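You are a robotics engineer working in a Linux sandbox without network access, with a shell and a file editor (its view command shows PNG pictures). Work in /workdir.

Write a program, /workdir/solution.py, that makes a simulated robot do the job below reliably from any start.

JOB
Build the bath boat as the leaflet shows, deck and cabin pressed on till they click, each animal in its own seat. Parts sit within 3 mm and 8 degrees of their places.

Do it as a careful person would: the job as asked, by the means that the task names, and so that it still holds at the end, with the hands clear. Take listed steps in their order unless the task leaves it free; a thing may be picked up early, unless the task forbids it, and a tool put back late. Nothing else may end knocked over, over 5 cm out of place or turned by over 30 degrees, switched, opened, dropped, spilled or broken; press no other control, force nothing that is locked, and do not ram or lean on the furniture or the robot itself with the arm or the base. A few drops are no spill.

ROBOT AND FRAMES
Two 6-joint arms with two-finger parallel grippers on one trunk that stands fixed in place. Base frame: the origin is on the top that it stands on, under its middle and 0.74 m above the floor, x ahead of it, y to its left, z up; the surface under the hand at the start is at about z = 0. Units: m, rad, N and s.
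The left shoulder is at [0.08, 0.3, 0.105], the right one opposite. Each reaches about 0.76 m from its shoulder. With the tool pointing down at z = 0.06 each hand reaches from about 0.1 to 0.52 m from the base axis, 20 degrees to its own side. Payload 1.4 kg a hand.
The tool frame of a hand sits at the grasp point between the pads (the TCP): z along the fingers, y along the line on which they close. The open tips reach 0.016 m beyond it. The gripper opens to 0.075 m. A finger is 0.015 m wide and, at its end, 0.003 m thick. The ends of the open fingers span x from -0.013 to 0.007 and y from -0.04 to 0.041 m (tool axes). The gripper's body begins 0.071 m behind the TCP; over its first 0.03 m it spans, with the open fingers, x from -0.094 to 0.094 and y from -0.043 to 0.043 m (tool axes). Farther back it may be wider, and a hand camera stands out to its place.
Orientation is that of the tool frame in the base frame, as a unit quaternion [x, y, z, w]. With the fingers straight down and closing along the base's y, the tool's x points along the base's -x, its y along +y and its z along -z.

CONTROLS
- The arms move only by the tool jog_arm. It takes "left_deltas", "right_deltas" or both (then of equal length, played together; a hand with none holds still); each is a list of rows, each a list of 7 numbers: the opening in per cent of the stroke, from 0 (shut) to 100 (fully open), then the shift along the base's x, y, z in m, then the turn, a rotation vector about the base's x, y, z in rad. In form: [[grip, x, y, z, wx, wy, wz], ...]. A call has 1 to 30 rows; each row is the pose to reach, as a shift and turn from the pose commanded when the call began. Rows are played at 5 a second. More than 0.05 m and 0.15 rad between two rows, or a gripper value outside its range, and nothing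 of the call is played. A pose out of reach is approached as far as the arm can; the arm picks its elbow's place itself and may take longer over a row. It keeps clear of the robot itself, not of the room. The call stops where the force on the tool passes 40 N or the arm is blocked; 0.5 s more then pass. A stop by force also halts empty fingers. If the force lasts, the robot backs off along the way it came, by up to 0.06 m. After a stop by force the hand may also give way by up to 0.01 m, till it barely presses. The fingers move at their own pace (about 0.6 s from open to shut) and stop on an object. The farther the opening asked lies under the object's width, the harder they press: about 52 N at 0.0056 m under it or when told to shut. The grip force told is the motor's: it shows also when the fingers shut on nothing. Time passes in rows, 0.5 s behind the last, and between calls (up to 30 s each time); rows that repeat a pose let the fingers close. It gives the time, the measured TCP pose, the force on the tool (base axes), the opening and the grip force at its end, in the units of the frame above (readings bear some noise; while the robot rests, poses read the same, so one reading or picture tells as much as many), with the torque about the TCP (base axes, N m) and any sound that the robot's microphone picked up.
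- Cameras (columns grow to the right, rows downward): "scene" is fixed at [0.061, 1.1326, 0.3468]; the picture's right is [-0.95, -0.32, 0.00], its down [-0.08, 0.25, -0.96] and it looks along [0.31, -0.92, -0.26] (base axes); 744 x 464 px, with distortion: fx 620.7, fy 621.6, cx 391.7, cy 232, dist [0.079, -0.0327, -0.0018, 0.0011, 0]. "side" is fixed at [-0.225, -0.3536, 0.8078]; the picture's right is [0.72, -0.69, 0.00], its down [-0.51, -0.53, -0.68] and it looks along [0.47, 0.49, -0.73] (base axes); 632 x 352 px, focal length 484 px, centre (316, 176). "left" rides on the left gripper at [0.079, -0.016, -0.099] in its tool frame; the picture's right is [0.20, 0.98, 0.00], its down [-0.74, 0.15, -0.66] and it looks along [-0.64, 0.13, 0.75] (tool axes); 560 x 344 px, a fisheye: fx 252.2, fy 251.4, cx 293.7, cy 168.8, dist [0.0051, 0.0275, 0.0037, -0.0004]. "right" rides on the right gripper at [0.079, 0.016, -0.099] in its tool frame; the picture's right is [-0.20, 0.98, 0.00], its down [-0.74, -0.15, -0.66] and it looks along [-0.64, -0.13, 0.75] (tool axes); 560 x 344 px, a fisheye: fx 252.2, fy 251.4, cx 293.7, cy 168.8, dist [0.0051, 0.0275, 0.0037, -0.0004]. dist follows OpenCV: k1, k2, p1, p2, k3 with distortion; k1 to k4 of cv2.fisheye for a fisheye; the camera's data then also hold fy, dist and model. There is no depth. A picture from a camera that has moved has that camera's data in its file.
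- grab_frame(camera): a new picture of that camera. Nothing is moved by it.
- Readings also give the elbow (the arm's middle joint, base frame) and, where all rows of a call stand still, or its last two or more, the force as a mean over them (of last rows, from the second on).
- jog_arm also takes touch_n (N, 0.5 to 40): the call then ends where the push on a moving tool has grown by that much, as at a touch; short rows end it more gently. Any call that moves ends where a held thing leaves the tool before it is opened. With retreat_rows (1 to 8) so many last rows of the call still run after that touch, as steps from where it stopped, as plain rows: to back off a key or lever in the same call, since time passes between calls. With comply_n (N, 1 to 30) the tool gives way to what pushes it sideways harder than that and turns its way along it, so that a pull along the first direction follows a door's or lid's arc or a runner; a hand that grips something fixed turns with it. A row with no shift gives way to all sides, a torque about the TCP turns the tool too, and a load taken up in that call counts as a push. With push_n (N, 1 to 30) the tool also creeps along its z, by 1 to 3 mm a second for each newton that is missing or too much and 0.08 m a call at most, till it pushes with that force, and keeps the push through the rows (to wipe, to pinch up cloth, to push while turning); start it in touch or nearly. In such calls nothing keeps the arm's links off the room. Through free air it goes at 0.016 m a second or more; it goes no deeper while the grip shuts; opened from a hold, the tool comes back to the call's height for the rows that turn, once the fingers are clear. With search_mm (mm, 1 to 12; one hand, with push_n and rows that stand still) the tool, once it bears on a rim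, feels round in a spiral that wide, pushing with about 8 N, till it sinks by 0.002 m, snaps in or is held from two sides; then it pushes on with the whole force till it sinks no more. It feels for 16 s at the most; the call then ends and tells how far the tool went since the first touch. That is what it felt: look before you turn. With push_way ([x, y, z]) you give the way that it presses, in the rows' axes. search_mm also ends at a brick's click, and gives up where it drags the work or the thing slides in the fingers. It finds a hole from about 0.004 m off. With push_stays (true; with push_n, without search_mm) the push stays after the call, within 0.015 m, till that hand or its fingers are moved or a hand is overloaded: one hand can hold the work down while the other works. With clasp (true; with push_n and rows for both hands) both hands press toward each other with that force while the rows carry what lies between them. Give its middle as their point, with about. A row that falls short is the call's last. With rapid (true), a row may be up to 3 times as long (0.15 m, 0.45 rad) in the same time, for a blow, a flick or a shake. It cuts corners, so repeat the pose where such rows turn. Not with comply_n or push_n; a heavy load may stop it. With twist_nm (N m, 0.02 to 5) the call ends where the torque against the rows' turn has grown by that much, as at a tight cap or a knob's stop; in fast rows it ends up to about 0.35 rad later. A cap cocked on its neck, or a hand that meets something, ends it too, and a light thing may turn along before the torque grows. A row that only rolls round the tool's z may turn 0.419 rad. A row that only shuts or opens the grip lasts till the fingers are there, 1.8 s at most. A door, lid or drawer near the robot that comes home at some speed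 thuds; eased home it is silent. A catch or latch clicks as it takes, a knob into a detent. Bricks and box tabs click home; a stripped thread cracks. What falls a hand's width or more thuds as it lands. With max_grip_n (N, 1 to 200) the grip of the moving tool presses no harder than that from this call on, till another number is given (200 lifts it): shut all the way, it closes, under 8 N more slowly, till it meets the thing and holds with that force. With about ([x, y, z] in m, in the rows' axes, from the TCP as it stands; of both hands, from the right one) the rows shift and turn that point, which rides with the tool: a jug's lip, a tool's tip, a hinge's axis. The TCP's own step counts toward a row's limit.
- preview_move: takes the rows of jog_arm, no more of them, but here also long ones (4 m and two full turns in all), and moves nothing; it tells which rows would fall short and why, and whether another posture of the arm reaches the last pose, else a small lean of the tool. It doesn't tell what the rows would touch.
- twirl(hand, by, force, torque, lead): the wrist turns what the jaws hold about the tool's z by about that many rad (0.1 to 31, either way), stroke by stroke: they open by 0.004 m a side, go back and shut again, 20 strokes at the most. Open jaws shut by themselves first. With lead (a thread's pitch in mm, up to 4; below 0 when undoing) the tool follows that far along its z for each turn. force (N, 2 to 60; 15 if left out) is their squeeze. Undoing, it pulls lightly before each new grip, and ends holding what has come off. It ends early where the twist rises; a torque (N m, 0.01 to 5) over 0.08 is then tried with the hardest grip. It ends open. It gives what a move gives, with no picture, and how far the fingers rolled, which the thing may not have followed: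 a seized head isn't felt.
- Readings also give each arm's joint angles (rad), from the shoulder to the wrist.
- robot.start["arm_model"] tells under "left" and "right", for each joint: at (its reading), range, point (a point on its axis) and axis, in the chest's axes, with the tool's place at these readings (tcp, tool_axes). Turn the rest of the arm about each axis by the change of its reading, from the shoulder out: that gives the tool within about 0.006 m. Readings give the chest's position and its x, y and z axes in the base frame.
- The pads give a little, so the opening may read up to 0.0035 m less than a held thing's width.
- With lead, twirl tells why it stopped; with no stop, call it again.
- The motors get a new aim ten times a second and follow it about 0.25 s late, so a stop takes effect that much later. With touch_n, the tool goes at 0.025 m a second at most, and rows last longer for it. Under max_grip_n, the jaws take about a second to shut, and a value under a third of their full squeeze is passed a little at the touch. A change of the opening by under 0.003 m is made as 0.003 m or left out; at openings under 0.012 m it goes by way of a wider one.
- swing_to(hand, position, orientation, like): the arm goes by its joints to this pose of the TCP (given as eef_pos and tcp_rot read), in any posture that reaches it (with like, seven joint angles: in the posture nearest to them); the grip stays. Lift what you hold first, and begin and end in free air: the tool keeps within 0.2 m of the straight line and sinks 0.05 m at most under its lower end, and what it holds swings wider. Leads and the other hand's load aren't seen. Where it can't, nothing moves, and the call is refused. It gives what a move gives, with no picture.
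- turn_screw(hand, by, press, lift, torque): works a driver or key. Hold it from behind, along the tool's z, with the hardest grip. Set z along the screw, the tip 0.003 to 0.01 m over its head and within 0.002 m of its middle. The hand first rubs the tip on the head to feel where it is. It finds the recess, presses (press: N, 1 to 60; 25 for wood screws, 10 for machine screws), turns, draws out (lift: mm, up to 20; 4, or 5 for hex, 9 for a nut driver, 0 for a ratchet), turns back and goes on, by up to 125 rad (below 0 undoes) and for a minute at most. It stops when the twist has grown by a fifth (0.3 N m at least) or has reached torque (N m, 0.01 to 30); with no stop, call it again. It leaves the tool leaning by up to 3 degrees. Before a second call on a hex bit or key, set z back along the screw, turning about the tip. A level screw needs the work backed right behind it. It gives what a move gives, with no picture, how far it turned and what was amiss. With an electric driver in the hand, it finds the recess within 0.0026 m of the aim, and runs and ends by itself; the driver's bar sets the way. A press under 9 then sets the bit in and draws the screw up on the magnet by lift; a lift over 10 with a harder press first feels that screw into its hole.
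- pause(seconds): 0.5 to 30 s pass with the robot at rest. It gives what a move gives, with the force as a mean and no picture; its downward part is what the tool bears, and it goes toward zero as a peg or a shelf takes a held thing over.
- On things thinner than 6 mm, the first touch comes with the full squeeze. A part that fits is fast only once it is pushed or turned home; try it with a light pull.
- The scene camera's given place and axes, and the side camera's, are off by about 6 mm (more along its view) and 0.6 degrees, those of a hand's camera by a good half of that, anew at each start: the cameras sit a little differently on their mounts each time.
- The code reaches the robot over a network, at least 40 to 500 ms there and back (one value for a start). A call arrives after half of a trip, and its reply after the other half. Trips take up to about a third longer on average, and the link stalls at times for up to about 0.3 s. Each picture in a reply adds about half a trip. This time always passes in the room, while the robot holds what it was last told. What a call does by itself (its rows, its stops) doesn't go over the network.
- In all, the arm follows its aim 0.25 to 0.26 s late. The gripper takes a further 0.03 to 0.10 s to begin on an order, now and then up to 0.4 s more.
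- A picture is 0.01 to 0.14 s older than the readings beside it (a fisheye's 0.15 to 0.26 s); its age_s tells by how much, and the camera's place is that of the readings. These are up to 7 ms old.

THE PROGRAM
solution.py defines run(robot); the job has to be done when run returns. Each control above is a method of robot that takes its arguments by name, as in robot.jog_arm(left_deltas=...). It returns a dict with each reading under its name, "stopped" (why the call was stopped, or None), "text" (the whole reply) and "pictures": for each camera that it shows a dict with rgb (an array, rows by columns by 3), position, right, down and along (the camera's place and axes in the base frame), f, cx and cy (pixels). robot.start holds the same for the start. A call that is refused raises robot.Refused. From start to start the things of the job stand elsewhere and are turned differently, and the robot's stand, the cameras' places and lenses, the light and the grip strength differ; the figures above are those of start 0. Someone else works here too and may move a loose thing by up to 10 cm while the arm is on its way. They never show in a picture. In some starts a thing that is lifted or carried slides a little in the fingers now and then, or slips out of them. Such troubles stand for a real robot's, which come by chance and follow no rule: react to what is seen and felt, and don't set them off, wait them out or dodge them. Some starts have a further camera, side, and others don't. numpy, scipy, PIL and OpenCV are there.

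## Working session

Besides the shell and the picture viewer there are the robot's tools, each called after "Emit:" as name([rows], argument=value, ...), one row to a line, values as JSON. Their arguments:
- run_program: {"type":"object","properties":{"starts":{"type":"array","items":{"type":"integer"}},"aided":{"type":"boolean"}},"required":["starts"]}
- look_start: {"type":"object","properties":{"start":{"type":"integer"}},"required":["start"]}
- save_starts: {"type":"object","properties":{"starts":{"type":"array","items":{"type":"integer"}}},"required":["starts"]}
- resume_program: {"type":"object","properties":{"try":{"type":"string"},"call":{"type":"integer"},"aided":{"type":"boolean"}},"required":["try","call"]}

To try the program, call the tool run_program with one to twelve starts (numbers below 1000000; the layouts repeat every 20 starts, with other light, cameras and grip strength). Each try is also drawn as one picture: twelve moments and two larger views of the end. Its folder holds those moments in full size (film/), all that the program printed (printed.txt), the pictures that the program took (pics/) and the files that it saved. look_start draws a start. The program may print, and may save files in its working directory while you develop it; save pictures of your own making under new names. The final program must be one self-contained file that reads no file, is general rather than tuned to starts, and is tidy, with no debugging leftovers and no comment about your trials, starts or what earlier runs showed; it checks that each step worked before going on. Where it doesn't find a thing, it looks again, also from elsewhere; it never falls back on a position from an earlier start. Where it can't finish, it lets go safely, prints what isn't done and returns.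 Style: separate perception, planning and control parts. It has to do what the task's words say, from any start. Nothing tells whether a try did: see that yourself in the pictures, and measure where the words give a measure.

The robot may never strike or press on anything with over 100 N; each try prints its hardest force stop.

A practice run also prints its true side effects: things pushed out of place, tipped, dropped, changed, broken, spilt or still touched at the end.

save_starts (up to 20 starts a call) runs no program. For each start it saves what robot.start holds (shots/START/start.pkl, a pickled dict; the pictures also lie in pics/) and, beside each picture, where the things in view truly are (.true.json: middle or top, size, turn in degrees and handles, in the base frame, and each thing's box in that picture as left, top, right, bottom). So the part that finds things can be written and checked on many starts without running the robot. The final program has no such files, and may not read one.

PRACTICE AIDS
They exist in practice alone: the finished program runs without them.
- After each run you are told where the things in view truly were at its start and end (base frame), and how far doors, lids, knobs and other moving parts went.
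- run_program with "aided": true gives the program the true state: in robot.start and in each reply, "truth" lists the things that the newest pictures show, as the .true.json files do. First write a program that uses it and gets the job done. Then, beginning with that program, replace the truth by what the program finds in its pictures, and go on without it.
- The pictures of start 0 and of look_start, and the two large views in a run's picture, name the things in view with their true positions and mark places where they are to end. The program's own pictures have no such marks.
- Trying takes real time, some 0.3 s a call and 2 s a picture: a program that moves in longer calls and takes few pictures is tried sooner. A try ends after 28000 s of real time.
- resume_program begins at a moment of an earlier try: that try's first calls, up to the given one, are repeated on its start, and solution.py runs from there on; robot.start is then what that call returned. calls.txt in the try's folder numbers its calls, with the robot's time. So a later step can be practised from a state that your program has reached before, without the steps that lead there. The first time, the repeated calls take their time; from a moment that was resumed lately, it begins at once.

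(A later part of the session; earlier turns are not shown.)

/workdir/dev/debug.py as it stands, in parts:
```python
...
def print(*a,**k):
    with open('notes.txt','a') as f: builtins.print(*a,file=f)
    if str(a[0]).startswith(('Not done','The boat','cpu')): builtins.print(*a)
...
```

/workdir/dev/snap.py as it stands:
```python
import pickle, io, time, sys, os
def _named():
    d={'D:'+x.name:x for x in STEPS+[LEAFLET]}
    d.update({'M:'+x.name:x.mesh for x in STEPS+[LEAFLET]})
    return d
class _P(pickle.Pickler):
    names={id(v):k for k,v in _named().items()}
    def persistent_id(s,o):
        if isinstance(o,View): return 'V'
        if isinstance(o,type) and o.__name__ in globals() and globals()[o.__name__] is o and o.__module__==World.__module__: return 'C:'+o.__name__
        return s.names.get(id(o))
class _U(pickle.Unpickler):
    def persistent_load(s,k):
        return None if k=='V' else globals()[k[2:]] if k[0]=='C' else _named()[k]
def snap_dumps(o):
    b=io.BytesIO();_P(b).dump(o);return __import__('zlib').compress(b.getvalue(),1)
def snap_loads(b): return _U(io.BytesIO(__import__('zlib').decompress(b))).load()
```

```bash
cd /workdir && cat src/36_world.py
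```

```text
# ======================================================================================
# Perception: the world as the cameras show it
# ======================================================================================


def joints_read(sign, angles, position):
    """The joints as read, sharpened by the finer reading of the tool's position."""
    joints = np.delete(angles, 2)
    frames = link_frames(sign, joints)
    moves = joint_twists(sign, frames)[:3]
    gap = position - frames[6, :3, 3]
    return joints + moves.T @ np.linalg.solve(moves @ moves.T + 0.02 * np.eye(3), gap)


def table_colour(view):
    """The bluest of the pale colours that cover much of the work zone."""
    pixels = np.stack(np.meshgrid(np.arange(0, view.width, 5), np.arange(0, view.height, 5)), -1)
    colours = cv2.blur(view.rgb, (5, 5))[::5, ::5]
    ground = ground_points(view, view.rays(pixels) @ view.pose[:3, :3].T, 0)
    colours = colours[view.shows(pixels) & in_work_zone(ground) & (colours.mean(-1) > 45)]
    tints = colour_features(colours / 128)[:, :2]
    blueness = tints[:, 1] - tints[:, 0]
    company = cKDTree(tints).query_ball_point(tints, 0.006, return_length=True) * (blueness < 0.2)
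    tint = tints[np.argmax(np.where(company > 0.25 * company.max(), blueness, -1))]
    for _ in range(8):
        alike = norm(tints - tint) < 0.012
        tint = tints[alike].mean(0)
    return colours[alike].mean(0) / colours[alike].mean() * np.percentile(colours[alike].mean(1), 60)


class Camera(Node):
    def __init__(self, belief, picture, arm=None):
        seen_from = View(picture).pose
        if arm is None:
            super().__init__(belief, None, seen_from, spread(8, 0.7))
        else:
            self.mount = invert(ideal_tool(arm.sign, arm.joints)) @ seen_from
            super().__init__(belief, arm, self.mount, spread(3.5, 0.35))
        self.white, self.pictures, self.view = None, 0, None

    def doubt_at(self, point):
        """How far off a thing at this point may seem, from the doubt about the camera alone."""
        return self.belief.doubt(lever(np.eye(3), point - self.frame[:3, 3]) @ self.jacobian())

    def develop(self, picture):
        self.view = view = View(picture)
        if self.parent is not None:
            arm = self.parent
            joints = ideal_joints(arm.sign, view.pose @ invert(self.mount))
            if np.all(np.abs(joints - arm.joints) < 0.1):
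                arm.read(joints, arm.drive)
        view.pose = self.frame
        if self.white is None:
            self.white = table_colour(view)
        view.colour = view.rgb / self.white
        self.pictures += 1
        return view


class Thing(Node):
    """A part: loose on the table, held by an arm, or sitting on another part."""

    def __init__(self, belief, design):
        super().__init__(belief, None, np.eye(4), spread(0, 0))
        self.design, self.name, self.mesh = design, design.name, design.mesh
        self.found = False
        self.touched = False  # whether a hand, or what it holds, may be moving it
        self.may_lie = False  # whether it is also looked for lying on its side
        self.dislike = 0.0  # for each grasp, how badly it and its like have done
        self.taken_from = np.eye(4)  # where it was last picked up
        self.denials = 0  # how many pictures in a row have spoken against it
        self.repeats = 0  # how many pictures have shown it sitting in the fingers as it does now
        self.forget_turns()

    def forget_turns(self):
        self.turn_votes = np.zeros(12 // (self.design.turns or 12))
        self.turn_views = np.zeros((1, 3))  # whence its turns were compared, scaled by sharpness

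    def rename_turn(self, turn):
        """Take it that the thing is turned about its own upright axis from where it was believed."""
        self.local, self.turn_views = self.local @ turn, self.turn_views @ turn[:3, :3]

    @property
    def root(self):
        return self.parent.root if isinstance(self.parent, Thing) else self

    @property
    def loose(self):
        return self.found and self.parent is None

    @property
    def held(self):
        return isinstance(self.parent, ArmModel)

    @property
    def seated(self):
        return isinstance(self.parent, Thing)

    @property
    def upright(self):
        return self.frame[2, 2] > 0.97

    @property
    def rest(self):
        """The way in which it lies, or last lay, as a pose on the table."""
        frame = self.taken_from if self.held else self.frame
        if frame[2, 2] > 0.97:
            return np.eye(4)
        return shift(*-frame[:2, 3], -carry(frame, self.mesh.corners)[:, 2].min()) @ frame

    @property
    def footprint(self):
        points = carry(self.frame, self.mesh.corners)
        return points[points[:, 2] < points[:, 2].min() + 3 * MM, :2]

    def play(self, millimetres, degrees):
        """The covariance of a chance movement, which keeps an upright thing on the table."""
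        if self.held:
            arm = lever(self.parent.frame[:3, :3], self.frame[:3, 3] - self.parent.frame[:3, 3])
            return arm @ spread(millimetres * np.array([1, 0.1, 1]), degrees * np.array([0.3, 1.5, 0.3])) @ arm.T
        if self.loose and not self.touched and self.frame[2, 2] > 0.999 and abs(self.frame[2, 3]) < 1 * MM:
            return spread((millimetres, millimetres, 0), (0, 0, degrees))
        return spread(millimetres, degrees)

    def lay(self, millimetres, degrees):
        """Take it that the thing has come to rest upright on the table."""
        self.hand_to(None, 0)
        kept = np.eye(len(self.belief.cov))[self.span] * np.array([[1, 1, 0, 0, 0, 1]]).T
        self.belief.restate(self.span, kept, lying(millimetres, degrees))
        self.local = pose(rot_z(heading(self.local)), self.local[:3, 3] * [1, 1, 0])
        self.touched = False

    def lose(self):
        self.hand_to(None, 0)
        self.found, self.touched, self.may_lie = False, False, True


@dataclasses.dataclass(eq=False)
class Guess:
    """Something that has been sighted, but not often or well enough to be relied on."""

    mesh: Mesh
    frame: np.ndarray
    evidence: float = 0.0
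    best: float = 0.0


@functools.lru_cache(4)
def joined(members):
    """One mesh for several parts, given as pairs of a mesh and its flattened pose in the first."""
    def moved(kind):
        return [placed(solid, np.reshape(at, (4, 4))[:3, :3], np.reshape(at, (4, 4))[:3, 3] / MM)
                for mesh, at in members for solid in getattr(mesh, kind)]
    return members[0][0] if len(members) == 1 else Mesh(moved("solids"), moved("vague"))


class World:
    """The arms, the cameras and the things, kept up to date from readings and pictures."""

    def __init__(self, start):
        self.belief = Belief()
        self.arms = {side: ArmModel(self.belief, side, self.joints_in(start, side), start[side + "_width"])
                     for side in SIDES}
        self.cameras = {name: Camera(self.belief, picture, self.arms.get(name))
                        for name, picture in start["pictures"].items()}
        self.parts = {design.name: Thing(self.belief, design) for design in STEPS}
        self.leaflet = Thing(self.belief, LEAFLET)
        self.table, self.guesses, self.leaflet_views = TableMap(), [], []

    @staticmethod
    def joints_in(reply, side):
        return joints_read(SIDES[side], reply[side + "_joint angles"], reply[side + "_eef_pos"])

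    def read(self, reply, commands):
        for side, arm in self.arms.items():
            joints = self.joints_in(reply, side)
            arm.read(joints, np.clip((commands[side] - joints) / 0.005, -1, 1))
            arm.width = reply[side + "_width"]

    def other(self, arm):
        return next(other for other in self.arms.values() if other is not arm)

    @property
    def things(self):
        return [thing for thing in (self.leaflet, *self.parts.values()) if thing.root.found]

    @property
    def missing(self):
        return [part for part in self.parts.values() if not part.found]

    def before_wall(self, points):
        """How far points lie on this side of the wall behind the leaflet."""
        if not self.leaflet.found:
            return np.ones(points.shape[:-1])
        return WALL_GAP - (points - self.leaflet.frame[:3, 3]) @ rot_z(heading(self.leaflet.frame))[:, 0]

    def group(self, root):
        return [root] + [part for part in self.parts.values() if part.root is root and part is not root]

    def whole_mesh(self, root):
        """The mesh of a part together with all that sits on it."""
        back = invert(root.frame)
        return joined(tuple((part.mesh, tuple((back @ part.frame).round(3).ravel() + 0.0))
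                            for part in self.group(root)))

    def bodies(self, without=()):
        """Every known body as a mesh with its frame; leaving out an arm leaves out its fingers."""
        bodies = [(thing.mesh, thing.frame) for thing in self.things if thing not in without]
        for arm in self.arms.values():
            bodies += [*zip(LINKS, arm.links), (PALM, arm.frame)]
            bodies += [(mesh, arm.frame @ shift(y=sign * arm.width / 2))
                       for mesh, sign in zip(FINGERS, BOTH) if arm not in without]
        return bodies + [(POST, np.eye(4))]

    def observe(self, name, picture):
        """Take in a picture. Returns the fit of each thing that it bears out."""
        look = Look(self, self.cameras[name], picture)
        self._forget_a_little(look.camera)
        if look.camera.pictures <= 8 and name in SIDES and self.arms[name].held is None:
            look.calibrate_mount()
        if not self.leaflet.found or sum(camera.pictures for camera in self.cameras.values()) < 10:
            self._find_leaflet(look.view)
        else:
            self.leaflet_views = []
        look.track()
        if self.missing:
            look.search()
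        self.guesses = [guess for guess in self.guesses if guess.evidence > 0 and self.missing]
        return look

    def _find_leaflet(self, view):
        """Place the leaflet by the latest views together: one alone often shows too little of it."""
        leaflet = self.leaflet
        self.leaflet_views = self.leaflet_views[-8:] + [Backdrop(view, self.bodies([leaflet]))]
        frame = find_leaflet(self.leaflet_views, leaflet.frame if leaflet.found else None)
        if frame is not None:
            leaflet.put(None, frame, lying(20, 4))
            leaflet.found = True

    def _forget_a_little(self, camera):
        """Keep the belief open to correction, most of all while it rests on few pictures."""
        share = 0.015 + 0.15 / camera.pictures
        if camera.parent is not None:
            span = camera.parent.span
            self.belief.cov[span, span] += np.diag(share * ArmModel.DOUBT) ** 2
        for part in self.parts.values():
            if part.loose:
                part.loosen(part.play(0.15 + 3 * share, 0.1 + 3 * share))


class Look:
    """The work on one picture."""

    def __init__(self, world, camera, picture):
        self.world, self.camera, self.belief = world, camera, world.belief
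        self.view = camera.develop(picture)
        self.fits = {}  # the things that the picture bears out
        self.denied = []  # the things that should show well, and don't
        self.rough = {}  # where things roughly show, in the camera's frame

    def calibrate_mount(self):
        """Find how a hand's camera sits, from the empty fingers that it shows."""
        arm = self.camera.parent
        jacobian = Node.jacobian_against(arm, self.camera)
        fit = Fit(self.view, self.world.bodies([arm]), gripper_mesh(round(arm.width, 4)), arm.frame,
                  self.belief.doubt(jacobian))
        if fit.support > 0.35:
            self._update(jacobian, fit)

    def track(self):
        """Fit every known thing in view; give up those that are plainly no longer there."""
        world = self.world
        sizes = {thing: self._size(thing) for thing in world.things}
        seen = sorted((thing for thing in sizes if sizes[thing] > 70),
                      key=lambda thing: (thing is world.leaflet, -sizes[thing]))
        self._align([thing for thing in seen if thing.root.loose and thing is not world.leaflet][:6])
        for root in dict.fromkeys(thing.root for thing in seen):
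            members = [thing for thing in seen if thing.root is root]
            if self._follow(members[0]) or root is not world.leaflet and self._recover(root, members[0]):
                root.denials = 0
                for thing in members[1:]:
                    thing.denials = 0 if self._follow(thing) else thing.denials + (thing in self.denied)
            elif root.loose and not root.touched and root.denials > 2:
                root.lose()

    def _align(self, things):
        """If the camera's own pose is in doubt, first find roughly where all things show."""
        if len(things) > 1:
            first, prior = things[0], self._prior(things[0])
            if blur(self.view, first.mesh, first.frame, prior)[1] > 2:
                move = align(self.view, self.world.bodies(things),
                             [(thing.mesh, thing.frame) for thing in things], prior)
                self.rough = {thing: invert(self.view.pose) @ move @ thing.frame for thing in things}

    def _size(self, thing):
        _, _, shown, size = sighting(self.view, self.world.bodies([thing]), thing.mesh, thing.frame)
        return size * (shown[:INNER_POINTS].mean() > 0.15)

    def _prior(self, thing):
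        return self.belief.doubt(thing.jacobian_against(self.camera))

    def _update(self, jacobian, fit, weight=1.0):
        self.belief.update(jacobian, *(weight * term for term in fit.measurement()))
        self.view.pose = self.camera.frame

    def _follow(self, thing):
        """Fit a thing where it is believed to be."""
        others = self.world.bodies([thing])
        guess = self.view.pose @ self.rough[thing] if thing in self.rough else None
        fit = Fit(self.view, others, thing.mesh, thing.frame, self._prior(thing), guess)
        if guess is not None and not fit.good:
            fit = Fit(self.view, others, thing.mesh, thing.frame, fit.prior)
        if thing.root.held or thing.root.touched:
            fit = self._allow_for_shift(thing, fit)
        if fit.size > 250 and fit.fill > 0.1 and fit.shown > 0.5:
            fit = self._compare_turns(thing, fit)
        if fit.good:
            same_view = thing.parent is not None and thing.parent is self.camera.parent
            thing.repeats = (thing.repeats + 1) * same_view
            self._update(thing.jacobian_against(self.camera), fit, max(thing.repeats, 1) ** -2.0)
            self.fits[thing] = fit
        elif fit.plain:
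            self.denied.append(thing)
        return fit.good

    def _allow_for_shift(self, thing, fit):
        """Loosen a thing that is being handled if the picture says that it has shifted."""
        root = thing.root
        if any(other.root is root for other in self.fits):
            return fit
        play = root.play(2.5, min(4, 0.25 / root.mesh.radius))
        arm = lever(np.eye(3), thing.frame[:3, 3] - root.frame[:3, 3])
        wide = Fit(self.view, fit.others, thing.mesh, thing.frame, fit.prior + arm @ play @ arm.T,
                   fit.frame, (6, 3, 2))
        odds = wide.evidence(wide.prior) - wide.evidence(fit.prior)
        odds > 2 and note("shift", thing.name, round(odds, 1), round(fit.support, 2), round(wide.support, 2), show6(wide.step))
        if not wide.good or wide.support < fit.support - 0.02 or odds < (8 if root.held else 2):
            return fit
        root.loosen(play)
        root.repeats = 0
        return wide

    def _compare_turns(self, thing, fit):
        """A small part's outline says little about the way it faces: let its paints decide."""
        eye = unit(carry(invert(thing.frame), self.view.pose[:3, 3])) * fit.scale
        if (thing.design.turns == ROUND or thing.mesh.radius > 0.05
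                or np.max(thing.turn_views @ eye) > 0.85 * fit.scale ** 2):
            return fit
        axis = np.r_[0, 0, 0, thing.frame[:3, 2]]
        doubt = thing.play(1.5, 0) + np.outer(axis, axis) * (12 * DEG) ** 2
        turns = pose(rot_z(np.arange(len(thing.turn_votes)) * 30 * DEG))
        rivals = [Fit(self.view, fit.others, thing.mesh, frame, fit.prior + doubt, frame, (3, 2))
                  for frame in fit.frame @ turns]
        scores = np.array([rival.painted() + 0.5 * fit.size * rival.support for rival in rivals])
        thing.turn_votes += (scores - scores.max()) / (fit.size + 500)
        thing.turn_views = np.r_[thing.turn_views, [eye]]
        best = np.argmax(thing.turn_votes + 0.005 * np.eye(len(turns))[0])
        if best == 0 or not rivals[best].good:
            return fit
        note("turn", thing.name, best, thing.turn_votes.round(3))
        thing.rename_turn(turns[best])
        thing.turn_votes = np.roll(thing.turn_votes, -best)
        thing.loosen(doubt)
        return Fit(self.view, fit.others, thing.mesh, thing.frame, self._prior(thing), rivals[best].frame)

    def _recover(self, root, largest):
        """Fit a thing, with all that sits on it, that has shifted a little."""
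        play = root.play(6, min(12, 0.5 / root.mesh.radius))
        others, mesh = self.world.bodies(self.world.group(root)), self.world.whole_mesh(root)
        fit = Fit(self.view, others, mesh, root.frame, self._prior(root) + play)
        if not fit.good or fit.shown < 0.3 or fit.support < 0.35:
            if largest in self.denied and (fit.plain or largest is root):
                root.denials += 1 + (fit.size > 2000) + 2 * (fit.fill < 0)
            return False
        note("recovered", root.name, show6(fit.step))
        root.loosen(play)
        root.repeats = 0
        self._update(root.jacobian_against(self.camera), fit)
        self.fits[largest] = fit
        self.denied = [thing for thing in self.denied if thing is not largest]
        return True

    def search(self):
        """Look for the missing parts, and believe in those that have been sighted well enough."""
        world = self.world
        bodies = world.bodies()
        backdrop = Backdrop(self.view, bodies)
        world.table.take_in(backdrop)
        meshes = {part: world.whole_mesh(part) for part in world.parts.values() if part.parent is None}
        wanted = {mesh: mesh.rests[:None if part.may_lie and not part.found else 1]
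                  for part, mesh in meshes.items()}
        search = Search(backdrop, bodies, lambda points: in_work_zone(points)
                        & (world.before_wall(points) > -0.02), self.camera.doubt_at)
        unsighted = list(world.guesses)
        for fit in search.finds(wanted):
            guess = self._note(fit)
            unsighted = [other for other in unsighted if other is not guess]
            part = next((part for part in world.missing if meshes.get(part) is fit.mesh), None)
            needed = 2.2 if STEEL in fit.mesh.main_paints else 1.2
            if part and self.camera.parent and guess.evidence > needed and fit.weight > 0.5:
                self._adopt(part, fit)
                world.guesses.remove(guess)
        for guess in unsighted:
            _, _, shown, size = sighting(self.view, bodies, guess.mesh, guess.frame)
            guess.evidence -= (shown.mean() > 0.8) * min(size / 500, 1)

    def _note(self, fit):
        """Add a sighting to the guess that it agrees with, or to a new one."""
        def apart(guess):
            return norm(guess.frame[:3, 3] - fit.frame[:3, 3]) + (guess.mesh is not fit.mesh)

        guess = min(self.world.guesses, key=apart, default=None)
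        if guess is None or apart(guess) > 0.045:
            guess = Guess(fit.mesh, fit.frame)
            self.world.guesses.append(guess)
        guess.evidence += fit.weight
        if fit.weight >= guess.best:
            guess.frame, guess.best = fit.frame, fit.weight
        return guess

    def _adopt(self, thing, fit):
        """Bring a newly found thing into the belief."""
        upright = fit.frame[2, 2] > 0.97
        frame = pose(rot_z(heading(fit.frame)), fit.frame[:3, 3] * [1, 1, 0]) if upright else fit.frame
        thing.put(None, frame, lying(30, 20) if upright else spread((30, 30, 1.5), 10))
        thing.found, thing.denials = True, 0
        thing.forget_turns()
        self.fits[thing] = Fit(self.view, self.world.bodies(self.world.group(thing)), fit.mesh, frame,
                               self._prior(thing), fit.frame, (3, 2))
        self._update(thing.jacobian_against(self.camera), self.fits[thing])
```

```bash
cd /workdir && cat dev/t52.py; cat dev/rel.py; cat dev/see.py; cat dev/load.py; cat dev/debug.py; sed -n 40,70p runs/023_start74/calls.txt
```

```text
# true movement of held parts in the fingers between calls, and moves of loose parts with no hand near
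from load import *
for d in sorted(glob.glob('/workdir/runs/0[12]*/log.pkl')):
    L=pickle.load(open(d,'rb'));out=[];prev={};pos={}
    for n,name,kw,r in L:
        if 'left_eef_pos' in r: R=r
        if r.get('stopped'): out.append('#%d stop %s'%(n,r['stopped'][:40]))
        if 'heard' in r and r['heard'] and 'snap' not in str(r['heard']): out.append('#%d heard %s'%(n,r['heard']))
        for t in r.get('truth',[]) if name=='jog_arm' else []:
            if t['name']=='boat funnel': continue
            c=np.array(t['centre']);k=t['name']
            near=min(norm(c-R[s+'_eef_pos']) for s in SIDES)
            if k in pos and norm(c-pos[k][0])>.015 and c[2]<.04 and pos[k][0][2]<.04 and min(near,pos[k][1])>.05: out.append('#%d moved %s %.0f'%(n,k,norm(c-pos[k][0])/MM))
            pos[k]=(c,near)
    if len(L)>100: print(d[14:-8],len(L),'; '.join(out)[:260])
# rel.py RUN PART a b : true and believed pose of a part against its seat
from load import *
r,name=sys.argv[1:3];a,b=map(int,sys.argv[3:5])
for n in snaps(r):
    if a<=n<=b:
        w,cam,pic,truth=snap(r,n);p=w.parts[name];T=true_frames(truth or [])
        if 'hull' not in T or name not in T: print(n,'-');continue
        h=T['hull'];e=invert(h@nominal_frame(p.design))@T[name];tu=p.design.turns or 1
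        print(n,cam[0],'true [%.1f %.1f %.1f | %.0f]'%(*(e[:3,3]/MM),wrap(heading(e)*tu)/tu/DEG),'believed before',show6(seat_error(w,p)),'hull',(h[:3,3]/MM).round(),round(heading(h)/DEG),'held'*p.held)
# see.py RUN PART|- n1 n2 ... : belief after each picture; opts raw, sN (scale), cN (columns), zN (crop size)
from load import *
r,part=sys.argv[1:3];ns=[int(a) for a in sys.argv[3:] if a.isdigit()];o={a[0]:float(a[1:]) for a in sys.argv[3:] if a[0] in 'scz'}
S=o.get('s',1.5 if part=='-' else 3);ims=[]
for n in ns:
    w,name,pic,truth=snap(r,n);k=w.observe(name,pic);b=w.bodies();v=k.view
    im=canvas(v,S) if 'raw' in sys.argv else overlay(v,b,range(len(w.things)),S)
    if part!='-':
        p=w.parts[[x for x in w.parts if x.startswith(part)][0]];im=crop_at(im,v.pixels(carry(p.frame,p.mesh.middle))*S,int(o.get('z',480)))
        f=k.fits.get(p);print(n,show6(difference(p.local,np.eye(4))),f and 'sup %.2f fill %.2f shown %.2f size %.0f sur %.1f'%(f.support,f.fill,f.shown,f.size,f.surprise))
    cv2.putText(im,str(n),(5,22),0,.7,(255,255,255),2);ims.append(im)
cv2.imwrite('v/a.png',tile(ims,int(o.get('c',min(len(ims),2 if part=='-' else 3)))))
import os
os.environ.setdefault('OPENBLAS_NUM_THREADS','1')
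import pickle,json,glob,time,sys
def _load(*files):
    for f in files: exec(compile(open(f if f[0]=='/' else '/workdir/'+f).read(),f,'exec'),globals())
_load(*sorted(glob.glob('/workdir/src/*.py')))
np.set_printoptions(precision=4,suppress=True,linewidth=170)
_load('dev/tools.py','dev/snap.py')
np.set_printoptions(precision=4,suppress=True,linewidth=170)
import builtins
def print(*a,**k):
    with open('notes.txt','a') as f: builtins.print(*a,file=f)
    if str(a[0]).startswith(('Not done','The boat','cpu')): builtins.print(*a)
class _Log:
    def __init__(s,robot):
        s._r=robot;s.start=robot.start;s.Refused=robot.Refused;s.n=0;s.truth=None;s.log=[];s.t=0
    def __getattr__(s,name):
        def call(**kw):
            r=getattr(s._r,name)(**kw);s.n+=1;s.truth=r.get('truth',s.truth);s.t=r.get('time_s',s.t)
            s.log.append((s.n,name,kw,{k:v for k,v in r.items() if k!='pictures'}));return r
        return call
_observe=World.observe
def _obs(w,name,pic):
    os.makedirs('snap',exist_ok=True)
    votes=w.table.points;w.table.points=None;lv=w.leaflet_views;w.leaflet_views=[]
    open('snap/%03d_%s.pkl'%(LOG.n,name),'wb').write(snap_dumps((w,name,{k:v for k,v in pic.items() if k!='rgb'},LOG.truth)));w.table.points=votes;w.leaflet_views=lv
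    miss=set(w.missing);t=time.process_time();k=_observe(w,name,pic)
    print('    #%d %s t%.0f %.1fs fits:%s%s%s%s'%(LOG.n,name[0],LOG.t,time.process_time()-t,','.join('%s%d'%(x.name.split()[-1][:3],f.support*10) for x,f in k.fits.items()),
        ' DENIED '+','.join(x.name for x in k.denied) if k.denied else '',' NEW '+','.join(x.name for x in miss-set(w.missing)) if miss-set(w.missing) else '',
        ' LOST '+','.join(x.name for x in set(w.missing)-miss) if set(w.missing)-miss else ''),flush=True)
    return k
World.observe=_obs
_run=run
def run(robot):
    global LOG
    LOG=_Log(robot)
    try: _run(LOG)
    finally:
        pickle.dump(LOG.log,open('log.pkl','wb'));print('cpu',time.process_time(),'calls',LOG.n)
40 112.5 s jog_arm
41 112.6 s grab_frame
42 113.9 s jog_arm
43 115.5 s jog_arm
44 115.6 s grab_frame
45 118.3 s jog_arm
46 119.3 s jog_arm
47 120.3 s jog_arm
48 124.0 s jog_arm
49 124.0 s grab_frame
50 127.7 s jog_arm
51 127.7 s grab_frame
52 132.3 s jog_arm
53 135.5 s jog_arm
54 135.6 s grab_frame
55 139.1 s jog_arm
56 139.2 s grab_frame
57 142.7 s jog_arm
58 142.7 s grab_frame
59 144.7 s jog_arm
60 146.3 s jog_arm
61 146.3 s grab_frame
62 150.1 s jog_arm
63 151.1 s jog_arm
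64 152.1 s jog_arm
65 155.2 s jog_arm
66 155.3 s grab_frame
67 158.9 s jog_arm
68 159.0 s grab_frame
69 163.5 s jog_arm
70 163.5 s grab_frame
```

```bash
cd /workdir/dev && cat > t60.py <<'E'
from load import *
L=pickle.load(open('/workdir/runs/%s/log.pkl'%sys.argv[1],'rb'))
a,b=map(int,sys.argv[3:5])
for n,name,kw,r in L:
    if a<=n<=b:
        t=[x for x in r.get('truth',[]) if sys.argv[2] in x['name']]
        s='left' if 'left_deltas' in kw else 'right'
        print(n,name,len(kw.get(s+'_deltas',[])),r.get('stopped'),r.get('heard'),r.get(s+'_eef_pos'),r.get(s+'_width'),[(np.round(x['centre'],3),x.get('turned'),x.get('size')) for x in t])
E
python3 t60.py 023_start74 ballast 42 68; cat ../src/50_driver.py
```

```text
42 jog_arm 1 None None [0.4463, 0.2042, 0.027] 0.0169 [(array([0.448, 0.206, 0.008]), None, [0.044, 0.018, 0.016])]
43 jog_arm 5 None None [0.4481, 0.2047, 0.0373] 0.0169 [(array([0.449, 0.206, 0.017]), None, [0.044, 0.018, 0.016])]
44 grab_frame 0 None None None None [(array([0.449, 0.207, 0.017]), None, [0.044, 0.018, 0.016])]
45 jog_arm 10 stopped in row 6 (left hand): the held thing left the tool; the commanded pose is now the measured one None [0.3637, 0.2907, 0.1] 0.0 [(array([0.407, 0.268, 0.008]), None, [0.044, 0.018, 0.016])]
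46 jog_arm 2 None None [0.3638, 0.2903, 0.1001] 0.0 [(array([0.407, 0.268, 0.008]), None, [0.044, 0.018, 0.016])]
47 jog_arm 2 None None [0.223, -0.3666, 0.1319] 0.075 [(array([0.407, 0.268, 0.008]), None, [0.044, 0.018, 0.016])]
48 jog_arm 14 None None [0.3061, 0.4265, 0.1359] 0.0 [(array([0.407, 0.268, 0.008]), None, [0.044, 0.018, 0.016])]
49 grab_frame 0 None None None None [(array([0.407, 0.268, 0.008]), None, [0.044, 0.018, 0.016])]
50 jog_arm 10 None None [0.3288, 0.3253, 0.1454] 0.0 [(array([0.407, 0.268, 0.008]), None, [0.044, 0.018, 0.016])]
51 grab_frame 0 None None None None [(array([0.407, 0.268, 0.008]), None, [0.044, 0.018, 0.016])]
52 jog_arm 1 None None [0.3288, 0.3245, 0.1449] 0.0545 [(array([0.407, 0.268, 0.008]), None, [0.044, 0.018, 0.016])]
53 jog_arm 13 None None [0.4093, 0.2688, 0.0555] 0.0545 [(array([0.407, 0.268, 0.008]), None, [0.044, 0.018, 0.016])]
54 grab_frame 0 None None None None [(array([0.407, 0.268, 0.008]), None, [0.044, 0.018, 0.016])]
55 jog_arm 11 None None [0.4104, 0.2691, 0.0418] 0.0545 [(array([0.407, 0.268, 0.008]), None, [0.044, 0.018, 0.016])]
56 grab_frame 0 None None None None [(array([0.407, 0.268, 0.008]), None, [0.044, 0.018, 0.016])]
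57 jog_arm 12 None None [0.4108, 0.2682, 0.0264] 0.0545 [(array([0.407, 0.268, 0.008]), None, [0.044, 0.018, 0.016])]
58 grab_frame 0 None None None None [(array([0.407, 0.268, 0.008]), None, [0.044, 0.018, 0.016])]
59 jog_arm 1 None None [0.4107, 0.2683, 0.0262] 0.0433 [(array([0.408, 0.269, 0.008]), None, [0.044, 0.018, 0.016])]
60 jog_arm 5 None None [0.4135, 0.2683, 0.0399] 0.0433 [(array([0.411, 0.269, 0.02 ]), None, [0.044, 0.018, 0.016])]
61 grab_frame 0 None None None None [(array([0.411, 0.269, 0.02 ]), None, [0.044, 0.018, 0.016])]
62 jog_arm 11 stopped in row 10 (left hand): the held thing left the tool; the commanded pose is now the measured one None [0.3257, 0.3201, 0.0806] 0.0 [(array([0.338, 0.312, 0.017]), None, [0.044, 0.018, 0.016])]
63 jog_arm 2 None None [0.3259, 0.3201, 0.0806] 0.0 [(array([0.338, 0.312, 0.017]), None, [0.044, 0.018, 0.016])]
64 jog_arm 2 None None [0.2237, -0.3665, 0.1325] 0.075 [(array([0.338, 0.312, 0.017]), None, [0.044, 0.018, 0.016])]
65 jog_arm 11 None None [0.33, 0.4481, 0.1384] 0.0 [(array([0.338, 0.312, 0.017]), None, [0.044, 0.018, 0.016])]
66 grab_frame 0 None None None None [(array([0.338, 0.312, 0.017]), None, [0.044, 0.018, 0.016])]
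67 jog_arm 8 None None [0.3245, 0.2792, 0.1465] 0.0 [(array([0.338, 0.312, 0.017]), None, [0.044, 0.018, 0.016])]
68 grab_frame 0 None None None None [(array([0.338, 0.312, 0.017]), None, [0.044, 0.018, 0.016])]
# ======================================================================================
# Control: the motors
# ======================================================================================


class Setback(Exception):
    """Something didn't go as planned; the step is taken up again from what is then seen."""

    def __init__(self, reason, gravity=1):
        super().__init__(reason)
        self.gravity = gravity


MISHAPS = (Setback, ValueError, IndexError, RuntimeError)  # with what a poor picture can lead to


class Driver:
    """Moves the arms through joint readings, commanding each joint ahead by its friction."""

    FRICTION = np.array([5.4, 7.6, 11.5, 1, 3.5, 9.3]) / 1000  # how far a joint trails its command
    LOAD_FRICTION = np.array([0, 1.36, 0, 6.5, 6.2, 0]) / 1000  # and how much more for each N m on it
    SAG = np.array([0, -2, -1.7, -8.5, 7.5, 0]) / 1000  # how far it trails whichever way it runs
    STIFFNESS = np.array([80, 80, 80, 10, 10, 10])  # N m / rad
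    RUN_UP = np.array([9, 20, 18, 18, 12, 9]) / 1000  # how far a joint must run to stop as expected

    def __init__(self, robot, world):
        self.robot, self.world = robot, world
        self.commands = {side: arm.joints for side, arm in world.arms.items()}
        self.grips = dict.fromkeys(SIDES, 100.0)
        self.ways = {side: np.zeros(6) for side in SIDES}  # the way in which each joint is driven
        self.runs = {side: np.ones(6) for side in SIDES}  # the same in the last approach
        self.sags = dict.fromkeys(SIDES, self.SAG)  # as learnt in this posture
        self.practice = dict.fromkeys(SIDES, 0)  # from how many approaches
        self.reply, self.heard = robot.start, ""

    def friction(self, arm):
        return self.FRICTION + self.LOAD_FRICTION * np.abs(arm.torques)

    def lead(self, arm, ways):
        """How far ahead of its goal each joint is commanded when it runs a given way."""
        return self.sags[arm.side] + ways * self.friction(arm)

    def look(self, camera):
        return self.world.observe(camera, self.robot.grab_frame(camera=camera)["pictures"][camera])

    def push_on(self, arm):
        """The force with which a resting tool presses down."""
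        return self.reply.get(arm.side + "_mean force", self.reply[arm.side + "_wrist_force"])[2]

    def send(self, arm, commands):
        """Play joint commands; a stop before their end is a setback."""
        if np.isnan(commands).any():
            raise Setback("a pose is out of reach")
        rows = [self.commands[arm.side]]
        for command in commands:
            rows += list(self._steps(arm.sign, rows[-1], command))
        for begin in range(1, len(rows), 20):
            tools = ideal_tool(arm.sign, np.array(rows[begin - 1:begin + 20]))
            deltas = np.c_[np.full(len(tools) - 1, self.grips[arm.side]), difference(tools[1:], tools[0])]
            try:
                self.reply = self.robot.jog_arm(**{arm.side + "_deltas": deltas.tolist()})
            except self.robot.Refused as refusal:
                raise Setback(f"a move of the {arm.side} arm was refused") from refusal
            self.heard += str(self.reply.get("heard", ""))
            self.commands[arm.side] = rows[begin + len(deltas) - 1]
            self._take_reply(arm)

    def _take_reply(self, arm):
        """Keep track of what the arms are commanded to, also where a move didn't run to its end."""
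        joints, asked = World.joints_in(self.reply, arm.side), self.commands[arm.side]
        if self.reply["stopped"]:
            self.commands = {side: World.joints_in(self.reply, side) for side in SIDES}
        elif "out of reach" in self.reply["text"]:
            self.commands[arm.side] = np.clip(asked, joints + self.lead(arm, -1), joints + self.lead(arm, 1))
        self.world.read(self.reply, self.commands)
        if arm.held and arm.width < arm.grip - 3 * MM:
            raise Setback(f"the {arm.held.name} has slipped out")
        if self.reply["stopped"]:
            raise Setback(f"the {arm.side} arm was stopped")
        if np.abs(asked - self.commands[arm.side]).max() > 0.02:
            arm.balks.append(joints)
            raise Setback(f"the {arm.side} arm fell short", 0.5)

    @staticmethod
    def _steps(sign, start, end):
        for count in itertools.count(2):
            rows = np.linspace(start, end, count)
            tools = ideal_tool(sign, rows)
            steps = difference(tools[1:], tools[:-1])
            if norm(steps[:, :3]).max() < 0.042 and norm(steps[:, 3:]).max() < 0.125:
                return rows[1:]

    def follow(self, arm, rows):
        """Move through rows of readings."""
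        ways, commands = self.ways[arm.side], []
        for step, row in zip(np.diff(rows, axis=0, prepend=arm.joints[None]), rows):
            ways[:] = np.where(np.abs(step) > 1e-4, np.sign(step), ways)
            commands.append(row + self.lead(arm, ways))
        self.send(arm, commands + commands[-1:])

    def travel(self, arm, goal, floor):
        """Go to a posture round all that is in the way. Tells whether there was a way."""
        room = Room.as_it_is(self.world, arm)
        for margin in (0.02, 0.012, 0.006, 0.003) if np.isfinite(goal).all() else ():
            route = room.route(arm.joints, goal, floor * margin / 0.02, margin)
            if route is not None:
                self.sags[arm.side], self.practice[arm.side] = self.SAG, 0
                self.follow(arm, np.concatenate([np.linspace(a, b, int(norm((b - a) * JOINT_PACE) / 0.04) + 2)[1:]
                                                 for a, b in zip(route, route[1:])]))
                return True
        return False

    @staticmethod
    def line(arm, start, end, shares, ways):
        """The readings that take the tool along a straight line."""
        step = difference(end, start)
        return np.array([arm.fine_joints_for(nudge(start, share * step), ways) for share in shares])

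    def glide(self, arm, end):
        """Move the tool in a straight line from where it is."""
        count = int(norm(end[:3, 3] - arm.frame[:3, 3]) / 0.007) + 2
        shares = np.r_[0, 0.02, np.linspace(0, 1, count)[1:]]
        rows = self.line(arm, arm.frame, end, shares, arm.drive)
        self.follow(arm, (rows - np.outer(1 - shares, rows[0] - arm.joints))[1:])

    def approach(self, arm, start, end, straight=0.0, learn=True):
        """Ease from `start` to `end`, each joint running one way, and learn from where it stops.

        Joints that have little to do take a run-up, which is over `straight` before the end.
        """
        side, length = arm.side, norm(end[:3, 3] - start[:3, 3])
        rates = (arm.joints_for(end) - arm.joints_for(start)) / length
        self.runs[side] = ways = np.where(np.abs(rates) > 0.15, np.sign(rates), self.runs[side])
        times = np.linspace(0, 1, int(length / 0.007) + 7)
        shares = times ** 2 * (3 - 2 * times)
        rows = self.line(arm, start, end, shares, ways)
        run_up = np.maximum(self.RUN_UP - ways * (rows[-1] - rows[0]), 0)
        rows -= np.outer(np.maximum(1 - shares / (1 - straight / length), 0), ways * run_up)
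        rows = ways * np.minimum.accumulate((ways * rows)[::-1])[::-1]
        count = int(norm(start[:3, 3] - arm.frame[:3, 3]) / 0.008) + 1
        back = self.line(arm, arm.frame, start, np.arange(1, count) / count, -ways).reshape(-1, 6)
        self.ways[side] = ways.copy()
        self.send(arm, [*(back + self.lead(arm, -ways * (np.abs(rates) > 0.15))),
                        *(rows[0] + self.lead(arm, share * ways) for share in (-1, -1, 0.5)),
                        *(np.r_[rows[1:], rows[-1:]] + self.lead(arm, ways))])
        if learn:
            self.practice[side] += 1
            overrun = np.clip(arm.joints - rows[-1], -0.02, 0.02)
            note("overrun", (overrun * 1000).round(), ways, show6(joint_twists(arm.sign, arm.links) @ overrun))
            chance = np.clip(overrun, -0.006, 0.006) * min(1 - 1 / (1 + self.practice[side]), 0.65)
            self.sags[side] = self.sags[side] - overrun + chance

    def carry_on(self, arm, start, end):
        """Go on along the line of the last approach, into touch or not."""
        ways = self.runs[arm.side]
        count = int(norm(end[:3, 3] - start[:3, 3]) / 0.002) + 2
        rows = self.line(arm, start, end, np.r_[np.linspace(0, 1, count)[1:], 1, 1], ways)
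        self.send(arm, rows + self.lead(arm, ways))

    def press(self, arm, point, force):
        """Bear straight down through a point, commanding each joint ahead by its share of the load."""
        load = -force * UP
        torques = np.r_[load, np.cross(point - arm.links[6, :3, 3], load)] @ joint_twists(arm.sign, arm.links)
        bend = torques / self.STIFFNESS
        goal = arm.joints + bend + self.lead(arm, np.clip(bend / self.friction(arm), -1, 1))
        self.send(arm, [*np.linspace(self.commands[arm.side], goal, 4)[1:], goal, goal])

    def relax(self, arm):
        """Stop pressing, and stay."""
        self.ways[arm.side] = np.zeros(6)
        self.send(arm, np.linspace(self.commands[arm.side], arm.joints + self.lead(arm, 0), 3)[1:])

    def set_fingers(self, arm, width):
        self.grips[arm.side] = float(np.clip(100 * width / STROKE, 0, 100))
        self.send(arm, [self.commands[arm.side]])
```

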